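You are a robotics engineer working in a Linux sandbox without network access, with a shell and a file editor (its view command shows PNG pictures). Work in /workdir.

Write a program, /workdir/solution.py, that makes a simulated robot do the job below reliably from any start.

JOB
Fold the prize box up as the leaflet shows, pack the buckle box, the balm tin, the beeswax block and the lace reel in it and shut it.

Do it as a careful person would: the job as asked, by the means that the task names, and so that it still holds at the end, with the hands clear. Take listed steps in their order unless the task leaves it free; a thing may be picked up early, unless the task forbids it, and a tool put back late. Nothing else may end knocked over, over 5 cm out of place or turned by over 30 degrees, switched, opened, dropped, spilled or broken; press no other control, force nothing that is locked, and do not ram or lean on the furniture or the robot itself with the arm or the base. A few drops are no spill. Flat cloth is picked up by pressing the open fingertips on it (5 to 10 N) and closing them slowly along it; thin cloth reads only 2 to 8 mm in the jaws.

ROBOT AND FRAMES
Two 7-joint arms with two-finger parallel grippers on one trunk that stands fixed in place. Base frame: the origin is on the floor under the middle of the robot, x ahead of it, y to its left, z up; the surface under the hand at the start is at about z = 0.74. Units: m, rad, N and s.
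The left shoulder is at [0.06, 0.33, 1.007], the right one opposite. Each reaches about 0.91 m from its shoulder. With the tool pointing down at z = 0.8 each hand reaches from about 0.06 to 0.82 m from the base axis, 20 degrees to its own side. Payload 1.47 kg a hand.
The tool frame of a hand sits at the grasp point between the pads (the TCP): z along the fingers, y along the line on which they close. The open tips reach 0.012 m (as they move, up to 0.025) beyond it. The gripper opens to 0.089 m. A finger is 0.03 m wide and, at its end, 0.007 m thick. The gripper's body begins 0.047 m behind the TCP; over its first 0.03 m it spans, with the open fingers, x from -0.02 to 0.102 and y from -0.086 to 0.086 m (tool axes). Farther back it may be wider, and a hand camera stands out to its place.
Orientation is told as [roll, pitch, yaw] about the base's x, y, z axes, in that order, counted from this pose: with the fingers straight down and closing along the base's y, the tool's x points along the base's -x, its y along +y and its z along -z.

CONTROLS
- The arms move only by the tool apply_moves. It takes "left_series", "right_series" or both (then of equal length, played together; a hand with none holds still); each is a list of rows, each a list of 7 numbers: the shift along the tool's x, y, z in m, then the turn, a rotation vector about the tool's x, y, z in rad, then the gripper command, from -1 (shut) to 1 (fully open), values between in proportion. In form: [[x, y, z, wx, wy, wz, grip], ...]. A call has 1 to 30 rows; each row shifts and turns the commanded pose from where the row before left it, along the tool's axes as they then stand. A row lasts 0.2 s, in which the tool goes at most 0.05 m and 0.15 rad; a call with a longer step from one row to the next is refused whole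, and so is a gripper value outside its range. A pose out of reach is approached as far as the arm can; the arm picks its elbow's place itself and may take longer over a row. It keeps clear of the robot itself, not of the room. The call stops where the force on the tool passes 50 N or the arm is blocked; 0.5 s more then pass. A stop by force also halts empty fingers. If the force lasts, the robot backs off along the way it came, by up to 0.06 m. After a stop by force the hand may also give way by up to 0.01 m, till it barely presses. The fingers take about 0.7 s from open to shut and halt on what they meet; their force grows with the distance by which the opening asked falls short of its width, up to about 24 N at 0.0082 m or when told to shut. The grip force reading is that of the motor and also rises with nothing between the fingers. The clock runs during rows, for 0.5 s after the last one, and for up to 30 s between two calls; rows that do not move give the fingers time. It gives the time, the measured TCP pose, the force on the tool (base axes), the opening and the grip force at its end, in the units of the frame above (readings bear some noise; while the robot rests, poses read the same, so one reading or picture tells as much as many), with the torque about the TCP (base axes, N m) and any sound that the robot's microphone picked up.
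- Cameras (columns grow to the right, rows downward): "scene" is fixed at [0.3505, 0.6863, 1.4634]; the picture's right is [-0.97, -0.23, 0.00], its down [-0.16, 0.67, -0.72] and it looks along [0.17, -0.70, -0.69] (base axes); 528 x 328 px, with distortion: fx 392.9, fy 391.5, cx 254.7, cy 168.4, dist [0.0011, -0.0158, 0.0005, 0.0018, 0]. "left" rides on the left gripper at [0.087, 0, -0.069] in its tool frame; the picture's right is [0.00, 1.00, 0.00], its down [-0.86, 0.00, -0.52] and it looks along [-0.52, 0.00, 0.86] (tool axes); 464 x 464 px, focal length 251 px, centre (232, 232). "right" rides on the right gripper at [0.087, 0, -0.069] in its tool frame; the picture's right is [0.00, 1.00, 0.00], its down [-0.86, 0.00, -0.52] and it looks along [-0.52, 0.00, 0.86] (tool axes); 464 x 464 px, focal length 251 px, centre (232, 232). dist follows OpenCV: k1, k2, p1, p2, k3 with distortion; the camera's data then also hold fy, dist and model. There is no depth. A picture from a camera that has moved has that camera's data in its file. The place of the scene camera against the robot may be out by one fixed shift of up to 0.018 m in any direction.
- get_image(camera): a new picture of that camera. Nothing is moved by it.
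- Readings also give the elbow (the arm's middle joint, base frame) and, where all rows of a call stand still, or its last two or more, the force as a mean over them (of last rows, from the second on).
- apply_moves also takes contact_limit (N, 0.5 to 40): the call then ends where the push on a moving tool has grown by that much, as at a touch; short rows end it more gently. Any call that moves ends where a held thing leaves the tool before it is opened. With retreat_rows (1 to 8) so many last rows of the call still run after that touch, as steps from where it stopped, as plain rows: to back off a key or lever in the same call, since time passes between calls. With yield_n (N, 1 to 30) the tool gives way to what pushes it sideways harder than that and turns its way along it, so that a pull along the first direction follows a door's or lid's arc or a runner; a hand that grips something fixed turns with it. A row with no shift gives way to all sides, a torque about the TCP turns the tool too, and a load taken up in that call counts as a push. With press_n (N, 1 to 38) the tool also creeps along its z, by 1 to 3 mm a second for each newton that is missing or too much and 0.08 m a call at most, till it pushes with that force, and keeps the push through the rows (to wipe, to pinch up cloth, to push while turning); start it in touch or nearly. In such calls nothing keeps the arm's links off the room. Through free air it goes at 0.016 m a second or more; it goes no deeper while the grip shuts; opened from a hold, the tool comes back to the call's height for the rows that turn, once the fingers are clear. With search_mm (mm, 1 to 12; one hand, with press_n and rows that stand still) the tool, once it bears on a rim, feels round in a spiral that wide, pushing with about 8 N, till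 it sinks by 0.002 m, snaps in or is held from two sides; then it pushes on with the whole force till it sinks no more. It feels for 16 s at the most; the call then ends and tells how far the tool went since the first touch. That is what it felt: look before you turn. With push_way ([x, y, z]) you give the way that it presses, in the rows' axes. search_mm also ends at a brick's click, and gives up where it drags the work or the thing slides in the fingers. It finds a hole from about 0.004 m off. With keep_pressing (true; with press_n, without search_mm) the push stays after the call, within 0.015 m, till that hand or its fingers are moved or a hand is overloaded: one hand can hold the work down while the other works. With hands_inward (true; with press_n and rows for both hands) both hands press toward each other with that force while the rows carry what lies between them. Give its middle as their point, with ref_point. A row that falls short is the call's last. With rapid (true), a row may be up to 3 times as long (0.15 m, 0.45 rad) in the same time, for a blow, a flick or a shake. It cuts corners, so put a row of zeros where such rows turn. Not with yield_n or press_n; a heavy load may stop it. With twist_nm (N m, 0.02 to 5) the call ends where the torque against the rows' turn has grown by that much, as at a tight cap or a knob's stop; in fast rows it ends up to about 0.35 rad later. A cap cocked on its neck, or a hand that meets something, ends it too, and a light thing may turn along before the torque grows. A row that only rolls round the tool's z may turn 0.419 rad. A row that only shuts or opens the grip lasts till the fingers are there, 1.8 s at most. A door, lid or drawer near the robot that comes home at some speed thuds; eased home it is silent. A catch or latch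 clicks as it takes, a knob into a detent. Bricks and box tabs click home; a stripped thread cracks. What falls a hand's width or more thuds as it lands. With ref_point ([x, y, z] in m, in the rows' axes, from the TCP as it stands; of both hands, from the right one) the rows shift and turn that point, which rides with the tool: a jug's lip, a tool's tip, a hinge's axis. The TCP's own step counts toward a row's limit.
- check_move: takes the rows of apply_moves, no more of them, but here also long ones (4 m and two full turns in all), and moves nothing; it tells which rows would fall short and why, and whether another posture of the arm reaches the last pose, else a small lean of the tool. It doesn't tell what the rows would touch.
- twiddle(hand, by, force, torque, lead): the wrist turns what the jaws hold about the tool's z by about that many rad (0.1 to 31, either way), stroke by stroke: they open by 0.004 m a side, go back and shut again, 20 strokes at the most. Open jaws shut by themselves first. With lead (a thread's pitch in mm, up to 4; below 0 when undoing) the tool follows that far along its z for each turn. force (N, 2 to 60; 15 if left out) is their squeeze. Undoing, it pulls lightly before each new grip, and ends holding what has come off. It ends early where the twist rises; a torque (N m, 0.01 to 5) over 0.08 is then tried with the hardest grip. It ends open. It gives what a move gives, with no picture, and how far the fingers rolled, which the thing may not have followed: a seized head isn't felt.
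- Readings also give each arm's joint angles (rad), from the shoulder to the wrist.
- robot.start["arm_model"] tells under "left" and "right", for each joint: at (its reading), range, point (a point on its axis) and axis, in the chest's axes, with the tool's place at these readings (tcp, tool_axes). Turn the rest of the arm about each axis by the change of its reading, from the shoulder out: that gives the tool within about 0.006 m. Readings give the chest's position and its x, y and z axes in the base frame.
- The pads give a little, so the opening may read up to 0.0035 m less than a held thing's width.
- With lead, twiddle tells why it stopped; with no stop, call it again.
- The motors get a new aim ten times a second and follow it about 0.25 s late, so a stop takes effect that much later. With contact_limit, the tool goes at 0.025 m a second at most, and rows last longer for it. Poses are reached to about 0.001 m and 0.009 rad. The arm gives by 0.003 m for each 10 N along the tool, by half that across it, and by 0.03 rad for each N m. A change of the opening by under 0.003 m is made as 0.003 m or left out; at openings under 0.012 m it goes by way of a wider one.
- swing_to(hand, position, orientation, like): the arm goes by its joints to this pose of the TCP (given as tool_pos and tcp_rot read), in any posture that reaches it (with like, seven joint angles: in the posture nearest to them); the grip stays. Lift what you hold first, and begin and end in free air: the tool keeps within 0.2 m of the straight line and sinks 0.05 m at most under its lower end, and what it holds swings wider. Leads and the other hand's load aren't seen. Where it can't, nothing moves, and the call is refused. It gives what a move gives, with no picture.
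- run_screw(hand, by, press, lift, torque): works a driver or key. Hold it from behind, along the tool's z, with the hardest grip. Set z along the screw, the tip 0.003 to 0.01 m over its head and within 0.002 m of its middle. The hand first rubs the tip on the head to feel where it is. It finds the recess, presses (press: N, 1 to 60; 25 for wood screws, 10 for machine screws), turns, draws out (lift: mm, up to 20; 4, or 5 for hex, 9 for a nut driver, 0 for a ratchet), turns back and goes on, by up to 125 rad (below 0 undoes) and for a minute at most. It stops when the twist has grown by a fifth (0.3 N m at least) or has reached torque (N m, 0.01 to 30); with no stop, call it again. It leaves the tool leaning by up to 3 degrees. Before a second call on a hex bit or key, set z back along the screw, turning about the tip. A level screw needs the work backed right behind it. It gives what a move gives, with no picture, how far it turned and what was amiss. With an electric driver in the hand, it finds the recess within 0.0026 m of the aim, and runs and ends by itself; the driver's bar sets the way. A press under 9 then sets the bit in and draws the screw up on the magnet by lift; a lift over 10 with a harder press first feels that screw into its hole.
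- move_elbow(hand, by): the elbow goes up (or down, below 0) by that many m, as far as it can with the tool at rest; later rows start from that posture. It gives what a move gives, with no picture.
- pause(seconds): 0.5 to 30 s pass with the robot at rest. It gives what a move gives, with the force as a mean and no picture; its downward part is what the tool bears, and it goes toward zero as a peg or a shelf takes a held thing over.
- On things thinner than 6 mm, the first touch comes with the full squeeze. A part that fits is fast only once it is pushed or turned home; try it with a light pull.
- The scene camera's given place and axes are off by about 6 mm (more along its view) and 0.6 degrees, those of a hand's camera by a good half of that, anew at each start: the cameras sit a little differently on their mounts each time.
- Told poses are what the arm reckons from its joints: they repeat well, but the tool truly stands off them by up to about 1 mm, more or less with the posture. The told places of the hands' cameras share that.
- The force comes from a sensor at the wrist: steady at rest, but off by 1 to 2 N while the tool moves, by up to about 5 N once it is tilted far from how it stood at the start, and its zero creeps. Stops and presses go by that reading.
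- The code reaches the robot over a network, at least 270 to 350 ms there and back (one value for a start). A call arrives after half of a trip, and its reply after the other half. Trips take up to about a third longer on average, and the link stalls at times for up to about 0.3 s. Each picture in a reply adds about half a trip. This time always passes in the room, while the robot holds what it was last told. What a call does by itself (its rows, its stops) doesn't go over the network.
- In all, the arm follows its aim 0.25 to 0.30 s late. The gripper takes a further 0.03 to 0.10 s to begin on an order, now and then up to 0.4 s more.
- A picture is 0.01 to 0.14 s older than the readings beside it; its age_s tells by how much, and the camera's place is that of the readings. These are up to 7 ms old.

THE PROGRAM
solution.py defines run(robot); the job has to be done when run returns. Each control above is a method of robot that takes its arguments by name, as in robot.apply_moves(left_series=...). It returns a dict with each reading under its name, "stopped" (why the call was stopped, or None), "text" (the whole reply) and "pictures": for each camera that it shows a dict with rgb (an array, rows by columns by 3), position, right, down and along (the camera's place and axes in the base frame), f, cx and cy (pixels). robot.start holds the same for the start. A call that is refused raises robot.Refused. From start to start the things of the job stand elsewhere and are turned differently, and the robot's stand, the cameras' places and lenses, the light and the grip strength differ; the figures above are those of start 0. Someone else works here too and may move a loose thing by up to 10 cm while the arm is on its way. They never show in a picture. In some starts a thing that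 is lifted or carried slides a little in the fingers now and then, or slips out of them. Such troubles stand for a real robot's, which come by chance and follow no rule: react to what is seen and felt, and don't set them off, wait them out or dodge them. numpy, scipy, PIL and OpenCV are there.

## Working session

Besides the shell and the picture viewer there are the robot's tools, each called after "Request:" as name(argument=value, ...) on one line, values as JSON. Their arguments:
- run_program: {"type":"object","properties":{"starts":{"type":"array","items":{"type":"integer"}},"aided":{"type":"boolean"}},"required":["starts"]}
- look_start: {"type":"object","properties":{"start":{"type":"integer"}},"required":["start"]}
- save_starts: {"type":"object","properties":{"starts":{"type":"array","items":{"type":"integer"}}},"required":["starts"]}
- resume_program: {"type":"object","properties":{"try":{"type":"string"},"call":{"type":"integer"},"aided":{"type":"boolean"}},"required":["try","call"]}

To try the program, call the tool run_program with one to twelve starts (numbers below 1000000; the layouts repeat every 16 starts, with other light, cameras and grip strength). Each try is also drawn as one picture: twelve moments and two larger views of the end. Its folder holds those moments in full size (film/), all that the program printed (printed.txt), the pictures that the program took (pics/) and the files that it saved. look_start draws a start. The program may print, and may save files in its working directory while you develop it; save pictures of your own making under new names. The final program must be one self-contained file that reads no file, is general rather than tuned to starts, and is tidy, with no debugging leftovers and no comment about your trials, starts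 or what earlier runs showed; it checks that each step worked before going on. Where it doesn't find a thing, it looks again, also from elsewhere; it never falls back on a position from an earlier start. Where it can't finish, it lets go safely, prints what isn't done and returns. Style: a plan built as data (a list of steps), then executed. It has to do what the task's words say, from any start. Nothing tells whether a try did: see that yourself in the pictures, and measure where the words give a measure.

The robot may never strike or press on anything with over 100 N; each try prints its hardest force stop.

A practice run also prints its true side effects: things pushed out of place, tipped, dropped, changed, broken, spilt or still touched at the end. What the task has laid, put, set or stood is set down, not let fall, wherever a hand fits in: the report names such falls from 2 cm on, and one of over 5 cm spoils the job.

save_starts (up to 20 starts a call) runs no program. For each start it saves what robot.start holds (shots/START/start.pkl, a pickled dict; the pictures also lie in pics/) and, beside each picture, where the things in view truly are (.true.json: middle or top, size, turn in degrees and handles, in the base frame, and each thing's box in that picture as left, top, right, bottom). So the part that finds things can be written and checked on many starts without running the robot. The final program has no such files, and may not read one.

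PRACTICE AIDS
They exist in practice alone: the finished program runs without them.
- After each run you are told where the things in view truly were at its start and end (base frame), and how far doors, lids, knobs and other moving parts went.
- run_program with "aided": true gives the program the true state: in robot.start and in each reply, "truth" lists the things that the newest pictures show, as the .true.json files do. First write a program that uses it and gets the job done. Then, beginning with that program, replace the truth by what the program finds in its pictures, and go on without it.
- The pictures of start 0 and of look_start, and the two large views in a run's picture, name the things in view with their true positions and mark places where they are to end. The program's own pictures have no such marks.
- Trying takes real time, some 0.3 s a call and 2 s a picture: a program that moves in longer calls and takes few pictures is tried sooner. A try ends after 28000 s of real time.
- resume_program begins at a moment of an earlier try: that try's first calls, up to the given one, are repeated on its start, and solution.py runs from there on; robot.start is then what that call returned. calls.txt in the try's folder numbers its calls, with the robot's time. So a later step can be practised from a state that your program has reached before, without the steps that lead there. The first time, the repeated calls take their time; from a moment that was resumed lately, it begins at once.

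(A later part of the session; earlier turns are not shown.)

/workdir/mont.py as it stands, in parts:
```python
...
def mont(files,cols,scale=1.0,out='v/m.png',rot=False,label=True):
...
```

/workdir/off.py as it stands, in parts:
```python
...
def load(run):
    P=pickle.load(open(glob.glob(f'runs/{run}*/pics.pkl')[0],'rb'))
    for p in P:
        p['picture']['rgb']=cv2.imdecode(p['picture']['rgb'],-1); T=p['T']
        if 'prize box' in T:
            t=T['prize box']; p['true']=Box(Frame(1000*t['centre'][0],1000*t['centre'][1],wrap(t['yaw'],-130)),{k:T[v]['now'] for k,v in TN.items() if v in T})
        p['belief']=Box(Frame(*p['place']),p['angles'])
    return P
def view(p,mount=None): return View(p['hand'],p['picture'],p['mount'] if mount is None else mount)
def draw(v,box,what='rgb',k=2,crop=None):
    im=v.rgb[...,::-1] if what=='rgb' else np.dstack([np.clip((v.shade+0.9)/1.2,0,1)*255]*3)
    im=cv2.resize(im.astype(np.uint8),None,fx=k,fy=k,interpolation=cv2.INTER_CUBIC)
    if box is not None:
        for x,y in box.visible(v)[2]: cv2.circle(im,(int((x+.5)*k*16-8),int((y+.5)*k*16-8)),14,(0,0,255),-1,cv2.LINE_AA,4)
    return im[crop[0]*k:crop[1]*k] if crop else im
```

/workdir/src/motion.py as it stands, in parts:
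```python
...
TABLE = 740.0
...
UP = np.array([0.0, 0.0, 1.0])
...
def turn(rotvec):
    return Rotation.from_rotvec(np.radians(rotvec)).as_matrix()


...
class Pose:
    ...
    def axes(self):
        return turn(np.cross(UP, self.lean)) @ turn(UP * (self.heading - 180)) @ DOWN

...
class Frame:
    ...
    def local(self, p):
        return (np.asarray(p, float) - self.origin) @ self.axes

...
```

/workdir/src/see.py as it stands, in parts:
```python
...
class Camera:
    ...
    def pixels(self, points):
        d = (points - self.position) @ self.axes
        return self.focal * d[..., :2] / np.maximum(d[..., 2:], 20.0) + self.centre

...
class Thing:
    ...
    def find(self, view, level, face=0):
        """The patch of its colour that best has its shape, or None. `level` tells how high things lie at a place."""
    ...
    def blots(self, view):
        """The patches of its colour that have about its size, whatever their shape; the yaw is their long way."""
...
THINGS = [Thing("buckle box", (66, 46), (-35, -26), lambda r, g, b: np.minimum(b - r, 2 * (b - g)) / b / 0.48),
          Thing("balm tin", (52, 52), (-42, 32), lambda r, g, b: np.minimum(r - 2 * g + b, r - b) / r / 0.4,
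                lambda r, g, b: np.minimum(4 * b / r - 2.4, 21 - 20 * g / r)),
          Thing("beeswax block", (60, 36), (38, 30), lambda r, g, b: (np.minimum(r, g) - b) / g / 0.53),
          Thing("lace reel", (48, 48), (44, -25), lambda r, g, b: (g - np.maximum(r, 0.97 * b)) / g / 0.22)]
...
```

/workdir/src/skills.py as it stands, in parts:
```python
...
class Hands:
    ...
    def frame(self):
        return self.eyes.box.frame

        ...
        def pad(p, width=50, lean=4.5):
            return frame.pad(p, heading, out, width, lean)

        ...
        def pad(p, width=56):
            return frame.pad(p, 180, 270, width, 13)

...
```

```bash
cd /workdir && cat src/motion.py; cat off.py
```

```text
import re
from collections import namedtuple
from contextlib import suppress
from functools import partial
from itertools import cycle, product

import cv2
import numpy as np
from scipy.ndimage import binary_fill_holes, distance_transform_edt
from scipy.spatial.transform import Rotation

# Lengths are in mm and angles in degrees, except where the robot is spoken to.
HANDS = ("left", "right")
SIGN = {"left": -1, "right": 1}
OTHER = {"left": "right", "right": "left"}
OUT = {"left": 180, "right": 0}
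TABLE = 740.0
TIP = 24.5                      # shut finger tips beyond the TCP
SIDE = 15.0                     # half the width of a finger
NOSE = np.array([(x, y, z) for x in (-SIDE, SIDE) for y, z in ((6.5, 0), (-6.5, 0), (13, -7), (-13, -7))])
SHOULDER = {"left": np.array([60.0, 330.0]), "right": np.array([60.0, -330.0])}
WRIST = 250.0                   # up the tool from the tips
NEAREST, REACH = 218.0, 695.0   # of the wrist from the shoulder, on the level
DOWN = np.diag([-1.0, 1.0, -1.0])
UP = np.array([0.0, 0.0, 1.0])


def vec(*a):
    return np.array(a, float)


def sin(a):
    return np.sin(np.radians(a))


def cos(a):
    return np.cos(np.radians(a))


def way(heading):
    return vec(cos(heading), sin(heading), 0)


def turn(rotvec):
    return Rotation.from_rotvec(np.radians(rotvec)).as_matrix()


def grip_for(width):
    return width / 44.35 - 1


def tips_beyond(width):
    """How far open finger tips reach beyond shut ones."""
    return np.interp(grip_for(width), [-1, -0.5, 0, 0.5, 1], [24.5, 25, 23.3, 19.3, 12.1]) - TIP


def wrap(a, middle=0.0):
    return (a - middle + 180.0) % 360.0 - 180.0 + middle


def outward(hand, place):
    """The heading from the hand's shoulder to the place, within the range of its wrist."""
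    x, y = place[:2] - SHOULDER[hand]
    return np.degrees(np.arctan2(y, x)) + (360 if hand == "left" else 0)


class Pose:
    """A hand: where its shut tips are, the heading of its camera side, its lean and its grip."""

    def __init__(self, tip, heading, lean=(0, 0, 0), grip=-1.0):
        self.tip, self.heading, self.lean, self.grip = vec(*tip), heading, vec(*lean), grip

    @property
    def axes(self):
        return turn(np.cross(UP, self.lean)) @ turn(UP * (self.heading - 180)) @ DOWN

    @property
    def tcp(self):
        return self.tip - TIP * self.axes[:, 2]

    def turned(self, axes):
        """This pose with these tool axes; its heading stays within half a turn."""
        back = -axes[:, 2]
        lean = vec(back[0], back[1], 0) * np.degrees(np.arccos(min(back[2], 1))) / max(np.hypot(*back[:2]), 1e-9)
        side = turn(-np.cross(UP, lean)) @ axes[:, 0]
        return self.but(heading=wrap(np.degrees(np.arctan2(side[1], side[0])), self.heading), lean=lean)

    def but(self, **changes):
        return Pose(**{**vars(self), **changes})

    def moved(self, by):
        return self.but(tip=self.tip + by)

    def at_height(self, z):
        return self.but(tip=vec(self.tip[0], self.tip[1], TABLE + z))

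    def toward(self, other, s):
        return Pose(self.tip + s * (other.tip - self.tip), self.heading + s * (other.heading - self.heading),
                    self.lean + s * (other.lean - self.lean), other.grip)


class Frame:
    """The box's own frame: x to its right side, y to its lid, z up from the table."""

    def __init__(self, x, y, yaw):
        self.place, self.origin, self.yaw, self.axes = vec(x, y, yaw), vec(x, y, TABLE), yaw, turn(UP * yaw)

    def point(self, p):
        return self.origin + np.asarray(p, float) @ self.axes.T

    def local(self, p):
        return (np.asarray(p, float) - self.origin) @ self.axes

    def pose(self, p, heading, lean=(0, 0, 0), grip=-1.0, by=(0, 0, 0)):
        """The pose that puts the hand's point `by` (tool axes, from the tips) at p."""
        pose = Pose(self.point(p), heading + self.yaw, self.axes @ vec(*lean), grip)
        return pose.moved(-pose.axes @ vec(*by))

    def touch(self, p, normal, heading, lean=(0, 0, 0)):
        """Shut fingers that touch, at p, a face with this outward normal."""
        depth = -NOSE @ self.pose(p, heading, lean).axes.T @ (self.axes @ normal)
        share = np.exp((depth - depth.max()) / 0.7)
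        return self.pose(p, heading, lean, by=share @ NOSE / share.sum())

    def pad(self, p, heading, out, width, lean):
        """Open fingers that lean toward `out`, with the tip of the pad on that side at p."""
        side = np.sign(way(heading - 90) @ way(out))
        return self.pose(p, heading, way(out) * lean, grip_for(width), by=(0, side * width / 2, tips_beyond(width)))


class Trouble(Exception):
    pass


class Arms:
    """Plays waypoints as rows and keeps track of the commanded poses, which the robot does not tell."""

    READING = np.diag([0.6, 0.6, 0.6, 0.3, 0.3, 0.3]) ** 2

    def __init__(self, robot):
        self.robot, self.reply, self.pose, self.doubt = robot, robot.start, {}, {}
        self.zero, self.clicks = dict.fromkeys(HANDS, 0.0), 0
        for hand in HANDS:
            roll = np.degrees(self.reply[hand + "_joint angles"][6])
            grip = -1.0 if self.width(hand) < 4 else min(1.0, grip_for(self.width(hand)))
            self.pose[hand] = Pose((0, 0, 0), 330 + roll if hand == "left" else 40 - roll, grip=grip)
            self.restart(hand)

    def ask(self, control, **arguments):
        self.reply = getattr(self.robot, control)(**arguments)
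        self.clicks += self.reply["text"].count("click")

    def measured(self, hand):
        axes = Rotation.from_euler("xyz", self.reply[hand + "_tcp_rot"]).as_matrix() @ DOWN
        return self.pose[hand].turned(axes).but(tip=1000 * vec(*self.reply[hand + "_tool_pos"]) + TIP * axes[:, 2])

    def restart(self, hand):
        self.pose[hand], self.doubt[hand] = self.measured(hand), self.READING.copy()

    def track(self, hand, went):
        """Kalman step: in free air the reading shows where the commanded pose lies."""
        carry = np.eye(6)
        carry[:3, 3:] = np.radians(np.cross(went, np.eye(3)))
        self.doubt[hand] = doubt = carry @ self.doubt[hand] @ carry.T + 0.01 * self.READING
        pose, seen = self.pose[hand], self.measured(hand)
        miss = vec(*seen.tip - pose.tip, *Rotation.from_matrix(seen.axes @ pose.axes.T).as_rotvec(degrees=True))
        if np.linalg.norm(self.force(hand)) < 1.2:
            gain = doubt @ np.linalg.inv(doubt + self.READING)
            fix = gain @ miss
            self.pose[hand] = pose.moved(fix[:3]).turned(turn(fix[3:]) @ pose.axes)
            self.doubt[hand] = doubt - gain @ doubt

    def force(self, hand):
        return vec(*self.reply[hand + "_ft_force"]) - self.zero[hand]

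    def tare(self, hand):
        self.zero[hand] = self.zero[hand] + self.force(hand)

    def width(self, hand):
        return 1000 * self.reply[hand + "_width"]

    def sample(self, paths):
        """Poses row by row for {hand: [(pose, mm per row), ...]}; a hand that is done waits."""
        series = {}
        for hand, path in paths.items():
            now, poses = self.pose[hand], []
            for goal, step in path:
                swing = abs(goal.heading - now.heading) + np.linalg.norm(goal.lean - now.lean)
                shift = max(np.linalg.norm(goal.tcp - now.tcp), np.linalg.norm(goal.tip - now.tip))
                n = max(1, int(np.ceil(max(shift / step, swing / 8.4) - 1e-6)))
                poses += [now.toward(goal, (i + 1) / n) for i in range(n)]
                now = goal
            series[hand] = poses
        n = max(map(len, series.values()))
        return {hand: poses + poses[-1:] * (n - len(poses)) for hand, poses in series.items()}

    def rows(self, hand, poses):
        rows = []
        for a, b in zip([self.pose[hand]] + poses, poses):
            shift = a.axes.T @ (b.tcp - a.tcp) / 1000
            rows.append([float(v) for v in (*shift, *Rotation.from_matrix(a.axes.T @ b.axes).as_rotvec(), b.grip)])
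        return rows

    def move(self, paths, laden=False, **options):
        """Plays the paths; gives False where a contact_limit ended them."""
        series = self.sample(paths)
        while any(series.values()):
            part, before = {hand: poses[:30] for hand, poses in series.items()}, dict(self.pose)
            self.ask("apply_moves", **{h + "_series": self.rows(h, p) for h, p in part.items()}, **options)
            self.pose.update({hand: poses[-1] for hand, poses in part.items()})
            self.note(part)
            stopped = self.reply["stopped"]
            short = [hand for hand in part if hand + " hand out of reach" in self.reply["text"]]
            for hand in HANDS if stopped or short else ():
                self.restart(hand)
            if stopped and "left the tool" in stopped and not laden:
                row = int(re.search(r"row (\d+)", stopped)[1])      # open fingers only grazed the card: go on
                series = self.sample({h: at(12, *series[h][row:] or series[h][-1:]) if h in series else at(5, before[h])
                                      for h in HANDS})
            elif stopped and "as much as was asked" in stopped:
                return False
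            elif stopped or short:
                raise Trouble(stopped or "the " + short[0] + " hand did not reach its place")
            else:
                for hand in part:
                    self.track(hand, self.pose[hand].tip - before[hand].tip)
                series = {hand: poses[30:] for hand, poses in series.items()}
        return True

    def pause(self, seconds):
        self.ask("pause", seconds=seconds)

    def unwind(self, hand, pose):
        """Swings to the pose with the elbow over the arm, if that has wandered to the side."""
        if abs(self.reply[hand + "_joint angles"][2]) > 0.6:
            out = outward(hand, pose.tip)
            like = np.radians([SIGN[hand] * wrap(out), 0, 0, 120, 0, 50, SIGN[hand] * (out - pose.heading)])
            self.ask("swing_to", hand=hand, position=(pose.tcp / 1000).tolist(), like=like.tolist(),
                     orientation=Rotation.from_matrix(pose.axes @ DOWN).as_euler("xyz").tolist())
            self.pose[hand] = pose.but(grip=self.pose[hand].grip)
            self.restart(hand)
            self.note({hand: 0})

    def travel(self, hand, goal, z):
        """The path to above the goal that keeps at least z over the table."""
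        return at(48, *[pose.at_height(max(z, pose.tip[2] - TABLE)) for pose in (self.pose[hand], goal)])

    def note(self, part):
        pass


def at(step, *poses):
    return [(pose, step) for pose in poses]

for f in ('motion','see','route','skills','job'): exec(open(f'src/{f}.py').read())
import pickle,glob,time,sys
from mont import mont
np.set_printoptions(precision=1,suppress=True,linewidth=200)
SH={'right side':'RS','left side':'LS','right front ear':'RFE','left front ear':'LFE','right back ear':'RBE','left back ear':'LBE','front wall':'FW','wall top':'WT','inner wall':'IW','back wall':'BW','lid':'LID','flap':'FL','right wing':'RW','left wing':'LW'}
TN={k:'prize box '+{'flap':'lid flap','right wing':'right lid wing','left wing':'left lid wing'}.get(k,k) for k in SH}
def load(run):
    P=pickle.load(open(glob.glob(f'runs/{run}*/pics.pkl')[0],'rb'))
    for p in P:
        p['picture']['rgb']=cv2.imdecode(p['picture']['rgb'],-1); T=p['T']
        if 'prize box' in T:
            t=T['prize box']; p['true']=Box(Frame(1000*t['centre'][0],1000*t['centre'][1],wrap(t['yaw'],-130)),{k:T[v]['now'] for k,v in TN.items() if v in T})
        p['belief']=Box(Frame(*p['place']),p['angles'])
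    return P
def view(p,mount=None): return View(p['hand'],p['picture'],p['mount'] if mount is None else mount)
def draw(v,box,what='rgb',k=2,crop=None):
    im=v.rgb[...,::-1] if what=='rgb' else np.dstack([np.clip((v.shade+0.9)/1.2,0,1)*255]*3)
    im=cv2.resize(im.astype(np.uint8),None,fx=k,fy=k,interpolation=cv2.INTER_CUBIC)
    if box is not None:
        for x,y in box.visible(v)[2]: cv2.circle(im,(int((x+.5)*k*16-8),int((y+.5)*k*16-8)),14,(0,0,255),-1,cv2.LINE_AA,4)
    return im[crop[0]*k:crop[1]*k] if crop else im
```

```bash
cd /workdir && ls runs | tail -15; ls runs/070_start86*; grep -n "^\[1[1-5]\]\|felt\|true \|look " runs/070_start86*/moves.txt | sed -n '/\[11\]/,$p' | head -90
```

```text
067_start83
068_start72
069_start74
070_start73
070_start84
070_start85
070_start86
070_start87
070_start88
070_start89
070_start90
070_start91
070_start92
070_start94
070_start95
calls.txt
film
film.png
moves.txt
pics
pics.pkl
poses.pkl
printed.txt
solution.py
states.txt
319:[11] pack the buckle box (call 306) q28,-12,4,130,1,62,15 q17,-29,-12,138,-6,71,18
320:    true buckle box [ -91. -292.   22.] tilt 0 yaw 78
323:    felt 0.9 12.0 333.0 0.0 66.0 88.0
326:    felt 0.4 1.6 1.2 0.0
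334:  look 321 t=845 [ 402. -192. -196.] s=0.98/1072 err(-0.4,-0.8,-0.3)
335:    true buckle box [ -45. -116.   16.] tilt 15 yaw 146
338:    felt 4.9 16.0 399.0 0.0 66.0 82.0
341:    felt 3.3 8.6 -1.2 0.0
350:  look 337 t=892 [ 402. -192. -196.] s=0.98/1069 err(-0.5,-0.8,-0.3)
351:    true buckle box [-31. -15.  13.] tilt 180 yaw 169
354:    felt 8.0 11.0 423.0 0.0 66.0 82.0
357:    felt 2.7 1.6 -2.8 0.0
364:  look 351 t=922 [ 402. -193. -197.] s=0.98/1061 err(-0.2,-0.8,-0.5)
365:[12] pack the balm tin (call 351) q52,-13,-19,130,-5,62,110 q18,-52,6,158,-3,64,34
366:    true balm tin [  19. -315.   22.] tilt 0 yaw 79
370:    felt 5.7 20.0 405.0 0.0 52.0 76.0
373:    felt 2.2 0.6 -0.6 0.0
381:  look 367 t=960 [ 402. -193. -197.] s=0.98/1063 err(-0.1,-0.7,-0.5)
382:    true balm tin [  20. -306.   22.] tilt 0 yaw 77
386:    felt 5.7 20.0 405.0 0.0 52.0 76.0
389:    felt 2.2 0.4 -0.4 0.0
397:  look 384 t=1004 [ 402. -193. -197.] s=0.98/1061 err(-0.2,-0.8,-0.5)
398:    true balm tin [   6. -219.   34.] tilt 31 yaw 79
402:    felt 6.2 40.0 405.0 0.0 52.0 76.0
405:    felt 3.2 6.0 -1.5 0.0
412:  look 400 t=1041 [ 402. -194. -197.] s=0.98/1042 err(-0.4,-0.5,-0.5)
413:    true balm tin [   5. -218.   33.] tilt 29 yaw 79
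416:    felt 7.8 40.0 405.0 0.0 52.0 76.0
419:    felt 3.1 7.6 -2.2 0.0
426:  look 414 t=1074 [ 403. -193. -197.] s=0.98/1073 err(-0.4,-0.8,-0.6)
427:    true balm tin [   0. -216.   32.] tilt 25 yaw 79
431:    felt 3.9 32.0 405.0 0.0 52.0 76.0
434:    felt 2.7 1.3 -2.4 0.0
441:  look 429 t=1110 [ 403. -193. -196.] s=0.98/1080 err(-0.3,-0.7,-0.5)
442:    true balm tin [  -3. -215.   31.] tilt 23 yaw 77
445:    felt 4.0 32.0 405.0 0.0 52.0 76.0
448:    felt 2.7 2.3 -2.2 0.0
455:  look 443 t=1143 [ 403. -194. -197.] s=0.98/1062 err(-0.4,-0.4,-0.5)
456:    true balm tin [  -6. -213.   22.] tilt 0 yaw 74
460:    felt 5.9 16.0 345.0 0.0 52.0 76.0
463:    felt 2.5 1.4 1.0 0.0
470:  look 459 t=1176 [ 403. -193. -197.] s=0.97/1063 err(-0.3,-0.6,-0.5)
471:[13] pack the beeswax block (call 459) q31,-12,1,130,0,62,105 q18,-52,6,158,-3,63,33
472:    true beeswax block [  40. -218.   21.] tilt 0 yaw 79
475:    felt 6.9 24.0 333.0 0.0 60.0 84.0
478:    felt 2.6 12.8 1.2 0.0
484:  look 472 t=1210 [ 403. -193. -197.] s=0.99/1056 err(-0.5,-0.9,-0.5)
485:    true beeswax block [  40. -218.   21.] tilt 0 yaw 79
488:    felt 6.6 24.0 333.0 0.0 60.0 84.0
491:    felt 2.6 13.2 1.1 0.0
497:  look 485 t=1242 [ 403. -193. -197.] s=0.98/1060 err(-0.4,-0.8,-0.6)
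498:    true beeswax block [  40. -218.   21.] tilt 0 yaw 79
501:    felt 6.5 24.0 333.0 0.0 60.0 84.0
504:    felt 2.6 13.1 1.3 0.0
510:  look 498 t=1274 [ 403. -194. -197.] s=0.98/1075 err(-0.4,-0.5,-0.5)
511:    true beeswax block [  40. -218.   21.] tilt 0 yaw 79
514:    felt 6.4 24.0 333.0 0.0 60.0 84.0
517:    felt 2.6 13.4 1.3 0.0
524:  look 512 t=1309 [ 403. -193. -196.] s=0.99/1060 err(-0.6,-0.8,-0.5)
525:    true beeswax block [  40. -218.   21.] tilt 0 yaw 78
528:    felt 6.3 24.0 333.0 0.0 60.0 84.0
531:    felt 2.6 13.6 1.4 0.0
537:  look 525 t=1341 [ 403. -193. -197.] s=0.98/1061 err(-0.4,-0.7,-0.5)
538:    true beeswax block [  40. -218.   21.] tilt 0 yaw 79
541:    felt 6.9 24.0 333.0 0.0 60.0 84.0
544:    felt 2.7 13.4 1.3 0.0
550:  look 538 t=1372 [ 403. -193. -197.] s=0.98/1060 err(-0.6,-0.9,-0.5)
551:    true beeswax block [  40. -218.   21.] tilt 0 yaw 79
554:    felt 6.7 24.0 333.0 0.0 60.0 84.0
557:    felt 2.6 13.1 1.3 0.0
564:  look 552 t=1407 [ 403. -194. -197.] s=0.98/1047 err(-0.5,-0.5,-0.5)
565:    true beeswax block [  40. -218.   21.] tilt 0 yaw 79
568:    felt 6.2 24.0 333.0 0.0 60.0 84.0
571:    felt 2.6 13.5 1.3 0.0
```

```bash
cd /workdir && cat t35.py; echo ------; cat t40.py; echo -----; cat t41.py; cat mont.py
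```

```text
exec(open('off.py').read())
from multiprocessing import Pool
def one(run):
    out=[]
    try: P=load(run)
    except Exception as e: return out
    for p in P:
        if p['by'][1] not in('survey','seek','pick') and not p['step'].startswith('pack'): continue
        v=view(p)
        for th in THINGS:
            if th.name not in p['T']: continue
            t=p['T'][th.name]; c=1000*np.array(t['centre'])
            seen=th.find(v,lambda q:max(c[2]-TABLE-10,0))
            if seen: out.append((run,p['n'],th.name,float(np.linalg.norm(seen.place[:2]-c[:2]).round()),round(float(seen.miss),1)))
    return out
runs=[r[5:] for r in sorted(sum([glob.glob(f'runs/{a}_*') for a in sys.argv[1:]],[]))]
R=sum(Pool(2).map(one,runs),[])
for th in THINGS:
    print(th.name,[sum(r[2]==th.name and (r[3]<15)==g and (r[4]>=4)==f for r in R) for g in (1,0) for f in (0,1)])
print([r for r in R if r[3]>=15])
------
exec(open('off.py').read())
rows=[]
for run,k in (('067_start72',0),('067_start75',0),('067_start74',3),('067_start82',1)):
    th=THINGS[k]; P=[p for p in load(run) if p['step']=='pack the '+th.name]; ims=[]
    i0=[i for i,p in enumerate(P) if p['by'][1]=='over_box'][0]
    print(run,[ (p['n'],p['by'][1],bool(th.find(view(p),lambda q:3))) for p in P[i0:i0+14]])
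    t=P[-1]['T'][th.name]; print(t,P[-1]['true'].frame.local(1000*np.array(t['centre'])))
    for p in P[i0:]:
        v=view(p); c=1000*np.array(t['centre']); px=v.camera.pixels(c)
        if 10<px[0]<454 and 10<px[1]<380:
            x,y=px.round().astype(int)
            ims.append(cv2.resize(np.pad(v.rgb.clip(0,255).astype(np.uint8)[...,::-1],((60,60),(60,60),(0,0)))[y:y+120,x:x+120],None,fx=2,fy=2,interpolation=cv2.INTER_CUBIC))
    rows+=(ims+[np.zeros((240,240,3),np.uint8)]*6)[:6]
mont(rows,6)
-----
exec(open('off.py').read())
rows=[]
for run,k in (('067_start72',0),('067_start75',0),('067_start74',3),('067_start82',1)):
    th=THINGS[k]; P=[p for p in load(run) if p['step']=='pack the '+th.name]
    i0=[i for i,p in enumerate(P) if p['by'][1]=='over_box'][-1 if 0 else 0]; print(run)
    for p in P[i0:i0+16]:
        v=view(p); t=p['T'][th.name]; c=1000*np.array(t['centre']); s=th.find(v,lambda q:3)
        f=lambda s:f"({s.miss:.1f} {np.linalg.norm(s.place[:2]-c[:2]):.0f}mm {(s.yaw-t['yaw']+90)%180-90:.0f})"
        print('  ',p['n'],p['by'][1],v.camera.pixels(c).round(),s and f(s),*map(f,th.blots(v)))
# false blots and false undersides elsewhere
from collections import Counter
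C=Counter(); B=[]
for d in sorted(glob.glob('runs/06[57]_*')):
    for p in load(d[5:]):
        if p['by'][1] in('survey','seek') and p['step'].startswith('pack') or p['n']<10:
            v=view(p); C['views']+=1
            for th in THINGS:
                if th.name not in p['T']: continue
                c=1000*np.array(p['T'][th.name]['centre']); s=th.find(v,lambda q:3)
                if s and np.linalg.norm(s.place[:2]-c[:2])>30: B.append((d[5:],p['n'],th.name,round(float(s.miss),1),s.place.round()))
                for b in th.blots(v):
                    if np.linalg.norm(b.place[:2]-c[:2])>30 and np.linalg.norm(b.place[:2]-(500,50))<300: C[th.name]+=1
print(C); print(*B,sep='\n')
import sys,cv2,numpy as np
def mont(files,cols,scale=1.0,out='v/m.png',rot=False,label=True):
    ims=[]
    for f in files:
        im=cv2.imread(f) if isinstance(f,str) else f
        if rot: im=im[::-1,::-1].copy()
        im=cv2.resize(im,None,fx=scale,fy=scale,interpolation=cv2.INTER_CUBIC)
        if label and isinstance(f,str): cv2.putText(im,f.split('/')[-1][:-4],(5,18),0,0.6,(0,255,0),2)
        ims.append(im)
    H=max(i.shape[0] for i in ims);W=max(i.shape[1] for i in ims)
    rows=(len(ims)+cols-1)//cols
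    O=np.zeros((H*rows,W*cols,3),np.uint8)
    for k,i in enumerate(ims): O[(k//cols)*H:(k//cols)*H+i.shape[0],(k%cols)*W:(k%cols)*W+i.shape[1]]=i
    cv2.imwrite(out,O)
if __name__=='__main__':
    cols=int(sys.argv[1]); sc=float(sys.argv[2]); rot=sys.argv[3]=='r'
    mont(sys.argv[4:],cols,sc,rot=rot)
```

```bash
cd /workdir && cat > t43.py <<'E'
exec(open('off.py').read())
run=sys.argv[1]; th=THINGS[int(sys.argv[2])]
P=[p for p in load(run) if p['step']=='pack the '+th.name and p['hand']=='left'][:int(sys.argv[3])]
ims=[]
for p in P:
    v=view(p); t=p['T'][th.name]; c=1000*np.array(t['centre'])
    s=th.find(v,lambda q:c[2]-TABLE-10)
    print(p['n'],p['by'][1],p['mount'],c,t['yaw'],t['tilt'],s and (round(s.miss,1),s.place-c,s.yaw),v.camera.position)
    im=draw(v,None)
    for z in (-10,10):
        pts=np.array([(x,y,z) for x,y in ((-1,-1),(1,-1),(1,1),(-1,1))])*[*th.size/2,1]@turn(UP*t['yaw']).T+c
        cv2.polylines(im,[(v.camera.pixels(pts)*2+.5).astype(np.int32)],True,(0,0,255),1)
    ims.append(im)
mont(ims,3,0.7)
E
python t43.py 070_start86 2 3
```

```text
461 seek [-1.3  1.   2.1 -0.1  0.1 -0.2] [426.  27. 761.] -118.0 0 (np.float64(0.7), array([  1.8,   5.6, -10. ]), 63.0) [430.4  35.9 998.6]
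463 pick [-1.3  1.   2.1 -0.1  0.1 -0.2] [426.  27. 761.] -118.0 0 (np.float64(1.0), array([ -4. ,   1.5, -10. ]), 63.0) [465.4 109.9 912.4]
466 pick [-1.3  1.   2.1 -0.1  0.1 -0.2] [426.  27. 761.] -118.0 0 (np.float64(0.8), array([  1.2,   4. , -10. ]), 63.0) [504.1  -4.4 856.7]
```

View /workdir/v/m.png

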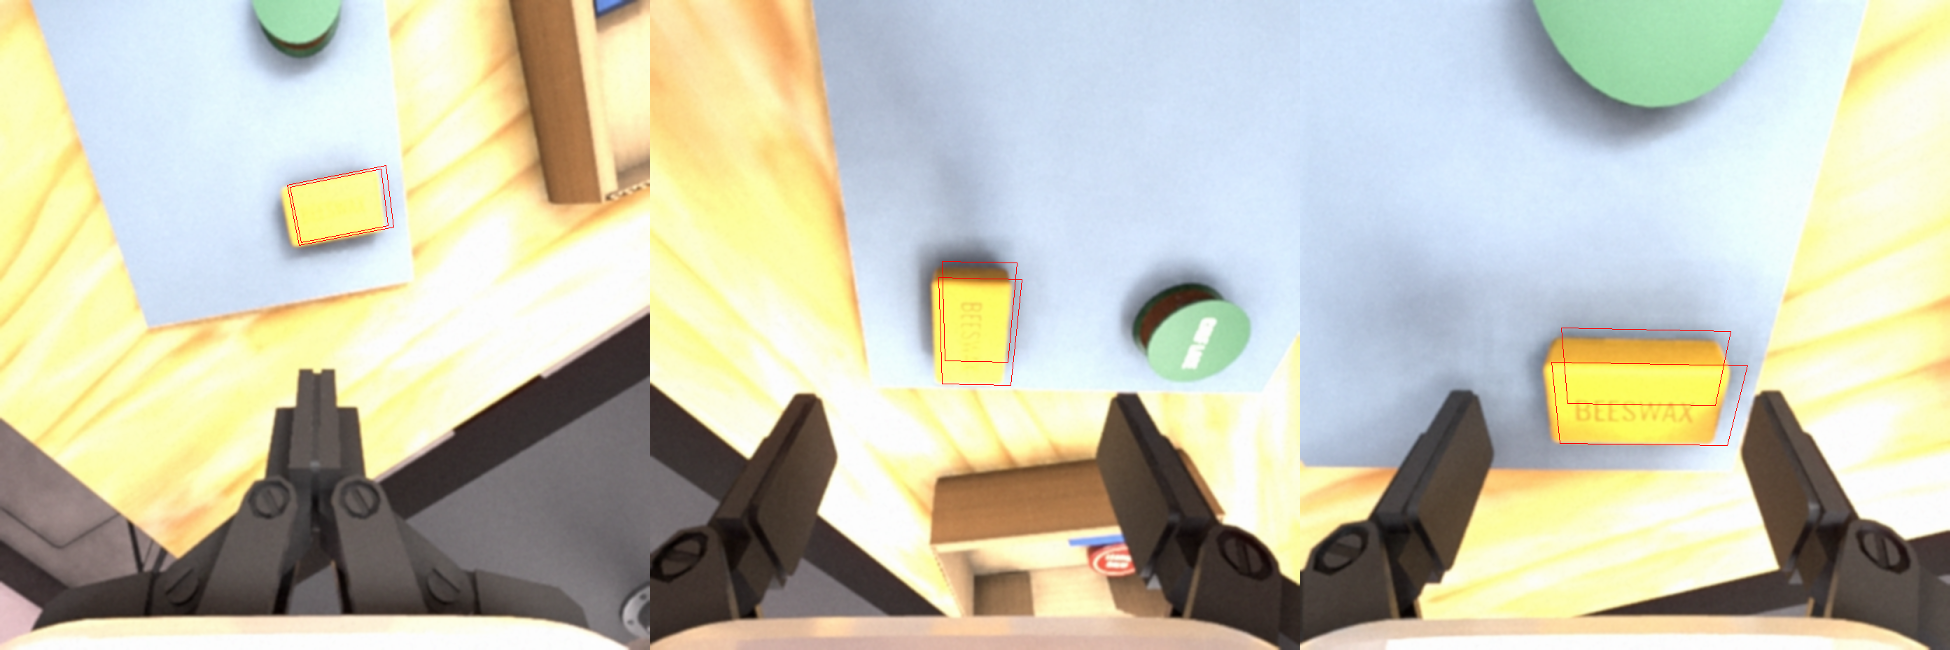

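```bash
cd /workdir && nproc && cat > t44.py <<'E'
exec(open('off.py').read())
from multiprocessing import Pool
def one(run):
    try: P=load(run)
    except Exception as e: return run,None
    out={'seek':[],'pick':[]}; m=None
    for p in P:
        if p['by'][1] not in out or not p['step'].startswith('pack'): continue
        th=[t for t in THINGS if t.name in p['step']][0]
        if th.name not in p['T']: continue
        t=p['T'][th.name]; c=1000*np.array(t['centre']); v=view(p); m=p['mount']
        if t['tilt']>2: continue
        s=th.find(v,lambda q:c[2]-TABLE-10)
        if s and s.miss<4:
            r=v.camera.axes[:,0]; f=np.cross(UP,r); d=s.place-c; out[p['by'][1]].append((d@r,d@f))
    return run,(m,[np.median(o,0) if o else None for o in out.values()])
runs=[r[5:] for r in sorted(sum([glob.glob(f'runs/{a}_*') for a in sys.argv[1:]],[]))]
for r,o in Pool(2).map(one,runs):
    if o and o[0] is not None: print(r,o[0][:3],np.array2string(o[0][3:],precision=2),*o[1])
E
python t44.py 065 067 070
```

```text
2
065_start1004 [-0.9 -1.5 -0.4] [ 0.16  0.18 -0.1 ] [-0.9 -0.6] [-1.1  0.6]
065_start1025 [-1.7  0.2  0.5] [-0.02  0.21 -0.14] [-3.6 -0.2] [-3.5  0.6]
065_start1034 [ 0.3 -1.1  5. ] [-0.1   0.24  0.19] [-0.3 -1.7] [-0.7 -1.6]
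065_start1055 [0.7 0.9 5. ] [-0.19  0.39 -0.  ] [ 0.4 -2.6] [ 0.3 -2.2]
065_start1056 [-1.5  1.6 -3.6] [-0.05  0.16  0.09] [-2.9 -1.7] [-3.5 -1.5]
065_start50 [-4.5  1.4 -1.7] [ 0.04  0.11 -0.03] [-0.3 -0.6] [-0.4 -0.9]
065_start51 [-0.6  0.6 -0.2] [-0.01  0.3   0.01] [ 1.7 -1.5] [ 0.1 -1.8]
065_start52 [ 0.1  3.  -8.5] [-0.03  0.15  0.04] [0.3 0.4] [-0.4  0.2]
065_start53 [ 2.   0.4 -0.6] [0.11 0.36 0.18] [-1.6  1.9] [-0.8  2.2]
065_start57 [ 0.4  3.6 -5.7] [-0.05  0.37 -0.14] [-1.7 -1.4] [-2.4 -0.8]
065_start61 [-1.3  3.4  5.5] [-0.25  0.11 -0.09] [-0.7 -0.2] [-0.3  1. ]
065_start70 [2.1 1.  2.9] [-0.09  0.18  0.36] [ 0.6 -1.4] [-0.1 -0.3]
067_start72 [ 2.2  0.2 -0.6] [0.04 0.54 0.11] [1.  1.1] [0.8 1.7]
067_start74 [-1.2  1.4  2.1] [-0.06  0.15 -0.08] [-1.7  0.2] [-0.8 -0.8]
067_start75 [-2.5  0.1 -1.9] [ 0.01  0.21 -0.05] [-3.  -0.2] [-2.9 -0.6]
067_start76 [ 0.1 -1.3  1.7] [ 0.06  0.22 -0.05] [-2.5 -0.7] [-2.2 -0.3]
067_start77 [-1.2  1.5 -1.2] [-0.09 -0.03  0.22] [-1.2  0.7] [-0.7  0.7]
067_start78 [-2.5 -0.2 -2.9] [ 0.13  0.26 -0.03] [-0.   0.1] [0.2 0. ]
067_start79 [-1.  -0.6  9.4] [-0.15  0.05 -0.05] [-2.8  1.6] [-3.4  1.1]
067_start80 [-0.1  2.9 -0.8] [-0.23  0.15  0.03] [-1.2 -2. ] [-2.1 -1.3]
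067_start81 [ 0.2 -3.6  2.9] [0.27 0.49 0.08] [1.3 1.9] [2.4 0.8]
067_start82 [-1.1 -0.1 -2.8] [0.13 0.14 0.06] [-3.5 -0.1] [-3.3  1.3]
067_start83 [-1.3 -0.1  0.3] [-0.02  0.19  0.11] [-0.3 -0.7] [0.1 1.1]
070_start73 [-1.5 -0.3 -5.1] [ 0.16  0.22 -0.2 ] [ 0.2 -0.5] [-0.4 -0.8]
070_start84 [1.  0.9 4.5] [-0.13  0.25 -0.05] [-0.7 -1.4] [-1.5 -2.3]
070_start85 [ 1.1 -1.4 -3.8] [0.23 0.44 0.01] [-0.9  0.9] [-0.9  0.7]
070_start86 [-1.3  1.   2.1] [-0.12  0.05 -0.2 ] [-5.6 -2. ] [-4.1 -0.7]
070_start87 [-4.3  3.1  4.1] [-0.22 -0.16 -0.15] [-2.3  1.2] [-1.1  1.2]
070_start88 [-1.8  1.7  2.2] [-0.23 -0.01  0.08] [-0.8  1.3] [0.9 1.1]
070_start89 [0.9 1.1 4.9] [-0.21  0.17  0.3 ] [-0.6 -0.5] [-0.7 -0.2]
070_start90 [-0.2 -0.7 -1.9] [ 0.13  0.27 -0.08] [-0.  -1.4] [-0.4 -2.8]
070_start91 [-4.3 -1.7 -7.6] [ 0.28  0.16 -0.07] [-0.5  0.4] [-0.2 -0.6]
070_start92 [-3.2 -2.3  0.3] [ 0.09  0.17 -0.08] [-0.7 -0.3] [ 0.4 -1.5]
070_start94 [-1.8  0.5  7.7] [-0.18  0.09  0.  ] [0.1 0.2] [ 0.7 -0.4]
070_start95 [-4.2 -2.1  0.4] [0.11 0.08 0.15] [ 0.3 -0.4] [-0.1 -0.1]
```

```bash
cd /workdir && cat > t45.py <<'E'
exec(open('off.py').read())
ims=[]
for s in sys.argv[2:]:
    run=sys.argv[1]+'_start'+s; A=load(run); name=A[-1]['step'][9:]; th=[t for t in THINGS if t.name==name][0]
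    P=[p for p in A if p['step']==A[-1]['step']]
    t=P[-1]['T'][name]; c=1000*np.array(t['centre']); print(s,name,P[-1]['true'].frame.local(c).round(),t['tilt'],t['yaw'])
    got={}
    for p in P[::-1]:
        v=view(p); px=v.camera.pixels(c); k=p['by'][1]
        if 10<px[0]<454 and 10<px[1]<380 and k not in got and np.linalg.norm(1000*np.array(p['T'][name]['centre'])-c)<3:
            x,y=px.round().astype(int); got[k]=1
            im=cv2.resize(np.pad(v.rgb.clip(0,255).astype(np.uint8)[...,::-1],((60,60),(60,60),(0,0)))[y:y+120,x:x+120],None,fx=2,fy=2,interpolation=cv2.INTER_CUBIC)
            cv2.putText(im,s+' '+k,(5,18),0,0.6,(0,255,0),2); ims.append(im)
            f=lambda q:q and f"({q.miss:.1f} {np.linalg.norm(q.place[:2]-c[:2]):.0f}mm)"
            print('    ',k,[f(th.find(v,lambda q:max(c[2]-750,0),i)) for i in range(len(th.colours))],*map(f,th.blots(v)),v.rgb[y-6:y+6,x-6:x+6].mean((0,1)))
mont(ims,6)
E
python t45.py 070 84 87 88 89 90 91 92 95
```

```text
84 balm tin [-84. -52.  61.] 2 78.0
     pick ['(1.5 2mm)', None] (50.9 23mm) (50.8 16mm) [233.8 155.4 148.9]
     seek ['(0.7 2mm)', None] (50.8 2mm) (50.8 2mm) [234.6 128.1 121.1]
     over_box ['(0.9 3mm)', None] (51.1 18mm) (51.0 18mm) [204.7 117.9 106.4]
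87 balm tin [-76. -26.  49.] 49 -131.0
     pick [None, None] (51.4 15mm) (51.2 8mm) [170.2  77.3  79.8]
     seek ['(2.4 2mm)', None] (51.3 4mm) (51.3 2mm) [175.6 103.5  98. ]
     over_box ['(1.3 1mm)', None] (51.4 7mm) (51.4 7mm) [166.   92.9  83.6]
88 balm tin [-184. -213.   17.] 164 -115.0
     survey [None, None] [186.8 172.2 175.8]
     seek [None, None] [253.1 253.5 254.3]
89 balm tin [-76. -33.  46.] 120 -160.0
     seek [None, None] (51.4 4mm) (51.2 13mm) [141.5 121.2 130.4]
     over_box [None, None] (51.3 19mm) (51.3 19mm) [104.7  79.   71.2]
90 balm tin [-65.  20.  13.] 0 -81.0
     over_box ['(1.1 2mm)', None] (51.1 4mm) (51.0 4mm) [215.5 131.2 118.9]
91 balm tin [-43.  32.  13.] 180 125.0
     survey [None, '(1.4 5mm)'] [241.7 237.  233.2]
     over_box [None, '(0.6 2mm)'] [243.4 227.6 223.8]
92 balm tin [-41.  34.  13.] 180 103.0
     survey [None, '(1.7 5mm)'] [253.8 250.9 248.8]
     over_box [None, '(0.6 2mm)'] [245.4 230.2 227.3]
     seek [None, '(1.3 2mm)'] [252.1 236.5 235.9]
95 balm tin [-63.  44.  13.] 180 56.0
     survey [None, '(3.0 7mm)'] [133.  120.5 117.9]
     over_box [None, '(0.9 0mm)'] [251.3 245.9 244.6]
```

View /workdir/v/m.png

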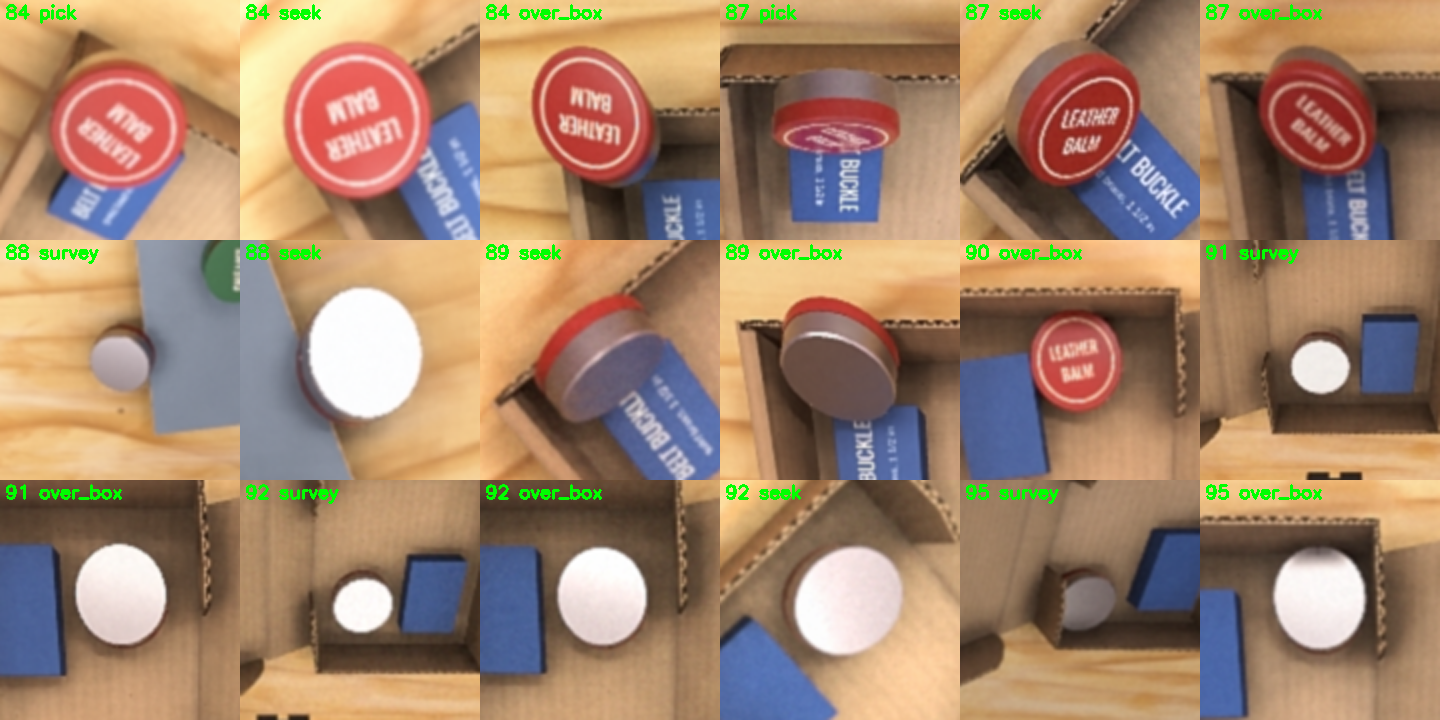

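```bash
cd /workdir && for s in 90 89; do echo == $s; sed -n '/^\[12\]/,$p' runs/070_start$s/moves.txt | cut -c1-150 | grep -v " go t=\|let_go\|withdraw\|unwind" | sed -n '18,64p'; done
```

```text
== 90
367 pack t=938.7 L(-42,32,80) e0 w70 box(-2,2) -0/0 
  look 373 t=964 [ 400. -183. -180.] s=0.99/1131 err(1.7,-2.3,0.4) RBE=96/84 LBE=97/86
    true balm tin [-53.  19.  24.] tilt 28 yaw 102
376 pick t=972.7 L(-51,20,81) e1 w88 box(-2,2) -0/0 
    felt 4.2 19.0 390.0 0.0 52.0 76.0
378 pick t=977.6 L(-52,20,51) e1 w76 box(-2,2) -0/0 
379 pick t=979.8 L(-52,20,20) e0 w76 box(-2,2) -0/0 
    felt 3.8 4.5 -2.6 0.0
381 pick t=983.0 L(-52,20,22) e2 w44 box(-2,2) -0/0 stopped in row 4 (left hand): the held thing left the tool; the commanded pose is now the measured
382 pick t=984.1 L(-52,20,22) e2 w41 lF(1,0,3) R(2,310,200) e0 box(-2,2) -0/0 
  look 388 t=1010 [ 401. -184. -180.] s=0.99/1154 err(1.5,-1.4,0.3) RBE=96/84 LBE=97/86
    true balm tin [-55.  22.  13.] tilt 0 yaw 102
391 pick t=1019.8 L(-55,21,80) e0 w88 box(-1,1) -0/0 
    felt 3.6 3.0 450.0 0.0 52.0 76.0
393 pick t=1023.1 L(-55,20,33) e1 w76 box(-0,1) -0/0 
394 pick t=1025.2 L(-55,21,4) e1 w76 box(1,1) -0/0 
    felt 2.0 -5.5 -0.9 0.0
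396 pick t=1032.5 L(-55,21,4) e1 w54 box(11,1) -0/0 
397 pack t=1034.8 L(-42,32,34) e1 w54 lF(0,-0,-2) box(24,13) -0/0 
398 pack t=1037.7 L(-42,33,4) e8 w54 box(24,14) -0/0 stopped in row 10 (left hand): touch
399 pack t=1040.3 L(-42,32,90) e1 w59 box(24,14) -0/0 
  look 402 t=1046 [ 375. -196. -180.] s=0.96/1378 err(2.0,-1.5,0.3) RBE=99/84 LBE=97/85 RW=111/94
403 pinch t=1051.5 L(-1,-73,19) e1 w36 R(47,283,200) e1 box(-2,2) -0/0 
404 pinch t=1053.4 L(-0,-73,19) e1 w10 lF(1,-1,1) box(-1,1) -0/0 
405 slide t=1054.6 L(-26,-85,19) e1 w10 box(-27,-12) -0/0 
406 unpinch t=1057.0 L(-0,-73,75) e0 w36 box(-2,0) 0/0 
  look 408 t=1060 [ 400. -182. -180.] s=0.99/1217 err(2.4,-1.9,-0.1) RBE=101/84 LBE=98/85 RW=94/94
    true balm tin [-66.  23.  13.] tilt 0 yaw 99
411 pick t=1070.3 L(-65,21,80) e1 w88 box(-2,2) 0/0 
    felt 3.9 11.0 450.0 0.0 52.0 76.0
413 pick t=1073.1 L(-66,21,43) e1 w76 box(-2,2) 0/0 
414 pick t=1075.3 L(-66,21,12) e1 w76 box(-2,2) 0/0 
    felt 1.9 7.5 1.9 0.0
416 pick t=1083.3 L(-66,22,13) e1 w54 lF(-0,-2,3) box(-0,3) 0/0 
417 pack t=1085.5 L(-42,33,34) e1 w54 lF(-0,-0,-1) box(24,14) 0/1 
418 pack t=1087.9 L(-42,33,13) e17 w54 box(24,14) 0/0 stopped in row 8 (left hand): touch
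419 pack t=1089.1 L(-42,33,13) e17 w54 box(24,14) 0/0 stopped in row 2 (left hand): touch
420 pack t=1091.6 L(-42,32,90) e1 w59 box(24,14) 0/0 
  look 422 t=1095 [ 375. -195. -180.] s=0.82/1193 err(1.0,-1.3,-0.1) RBE=103/84 LBE=99/86 RW=108/94
423 pinch t=1101.3 L(-1,-73,19) e1 w36 R(45,286,200) e0 box(-1,1) 0/0 
424 pinch t=1104.1 L(-0,-74,18) e1 w10 box(-1,0) 0/0 
425 slide t=1105.4 L(-25,-85,18) e1 w10 box(-26,-11) 0/0 
426 unpinch t=1108.0 L(-0,-74,75) e1 w36 box(-1,0) 0/0 
  look 428 t=1111 [ 399. -182. -180.] s=0.95/1423 err(2.0,-1.6,0.0) RBE=103/84 LBE=99/86 RW=108/94
    true balm tin [-66.  22.  13.] tilt 0 yaw 99
431 pick t=1120.3 L(-65,20,80) e1 w88 box(-2,2) -0/0 
    felt 3.9 3.0 450.0 0.0 52.0 76.0
== 89
    felt 1.7 0.0 405.0 0.0 52.0 76.0
417 pick t=1095.6 L(-120,-69,32) e1 w76 box(-2,1) 1/0 
418 pick t=1097.9 L(-120,-69,1) e1 w76 box(-2,1) 1/0 
    felt 99.0
420 pick t=1100.7 L(-120,-69,2) e1 w52 box(-2,2) 1/0 
421 pack t=1103.2 L(-54,15,80) e1 w68 box(-1,3) 1/0 
  look 427 t=1128 [ 485.  -89. -180.] s=0.96/880 err(1.7,-1.9,-0.7)
    true balm tin [-79. -33.  47.] tilt 114 yaw 33
430 topple t=1136.1 L(-93,-33,83) e1 box(-2,2) 1/0 
431 topple t=1137.9 L(-92,-33,74) e56 box(-2,2) 1/0 stopped in row 4 (left hand): touch
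432 topple t=1142.3 L(-129,-37,90) e2 box(-4,4) 2/0 BW=32 LID=-2 
  look 438 t=1166 [ 488.  -91. -178.] s=0.97/947 err(0.7,-1.6,-0.3) BW=31/32
    true balm tin [-78. -32.  47.] tilt 119 yaw 18
441 topple t=1174.6 L(-94,-33,81) e1 box(-1,2) 0/0 
442 topple t=1176.3 L(-94,-32,73) e55 box(-1,2) 0/0 stopped in row 4 (left hand): touch
443 topple t=1180.7 L(-131,-33,91) e2 box(-1,2) 0/0 
  look 449 t=1204 [ 488.  -91. -178.] s=0.97/989 err(0.6,-1.8,-0.3)
    true balm tin [-78. -32.  46.] tilt 119 yaw 18
452 topple t=1211.5 L(-93,-33,81) e1 box(-1,2) 0/0 
453 topple t=1213.1 L(-93,-34,73) e55 box(-1,2) 0/0 stopped in row 4 (left hand): touch
454 topple t=1217.4 L(-129,-35,90) e0 box(-2,2) 0/0 
  look 460 t=1241 [ 488.  -92. -178.] s=0.98/987 err(1.6,-1.5,-0.1)
    true balm tin [-78. -32.  46.] tilt 120 yaw 17
463 topple t=1250.4 L(-94,-33,83) e1 box(-2,1) 0/0 
464 topple t=1252.3 L(-93,-33,73) e55 box(-2,1) 0/0 stopped in row 5 (left hand): touch
465 topple t=1256.6 L(-131,-34,90) e2 box(-2,1) 0/0 
  look 472 t=1282 [ 488.  -92. -178.] s=0.99/994 err(1.5,-1.4,-0.2)
    true balm tin [-78. -32.  46.] tilt 120 yaw 18
475 topple t=1290.1 L(-93,-32,82) e1 box(-2,1) 0/0 
476 topple t=1291.9 L(-93,-32,72) e54 box(-2,1) 0/0 stopped in row 4 (left hand): touch
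477 topple t=1296.3 L(-129,-33,90) e1 box(-3,1) 0/0 
```

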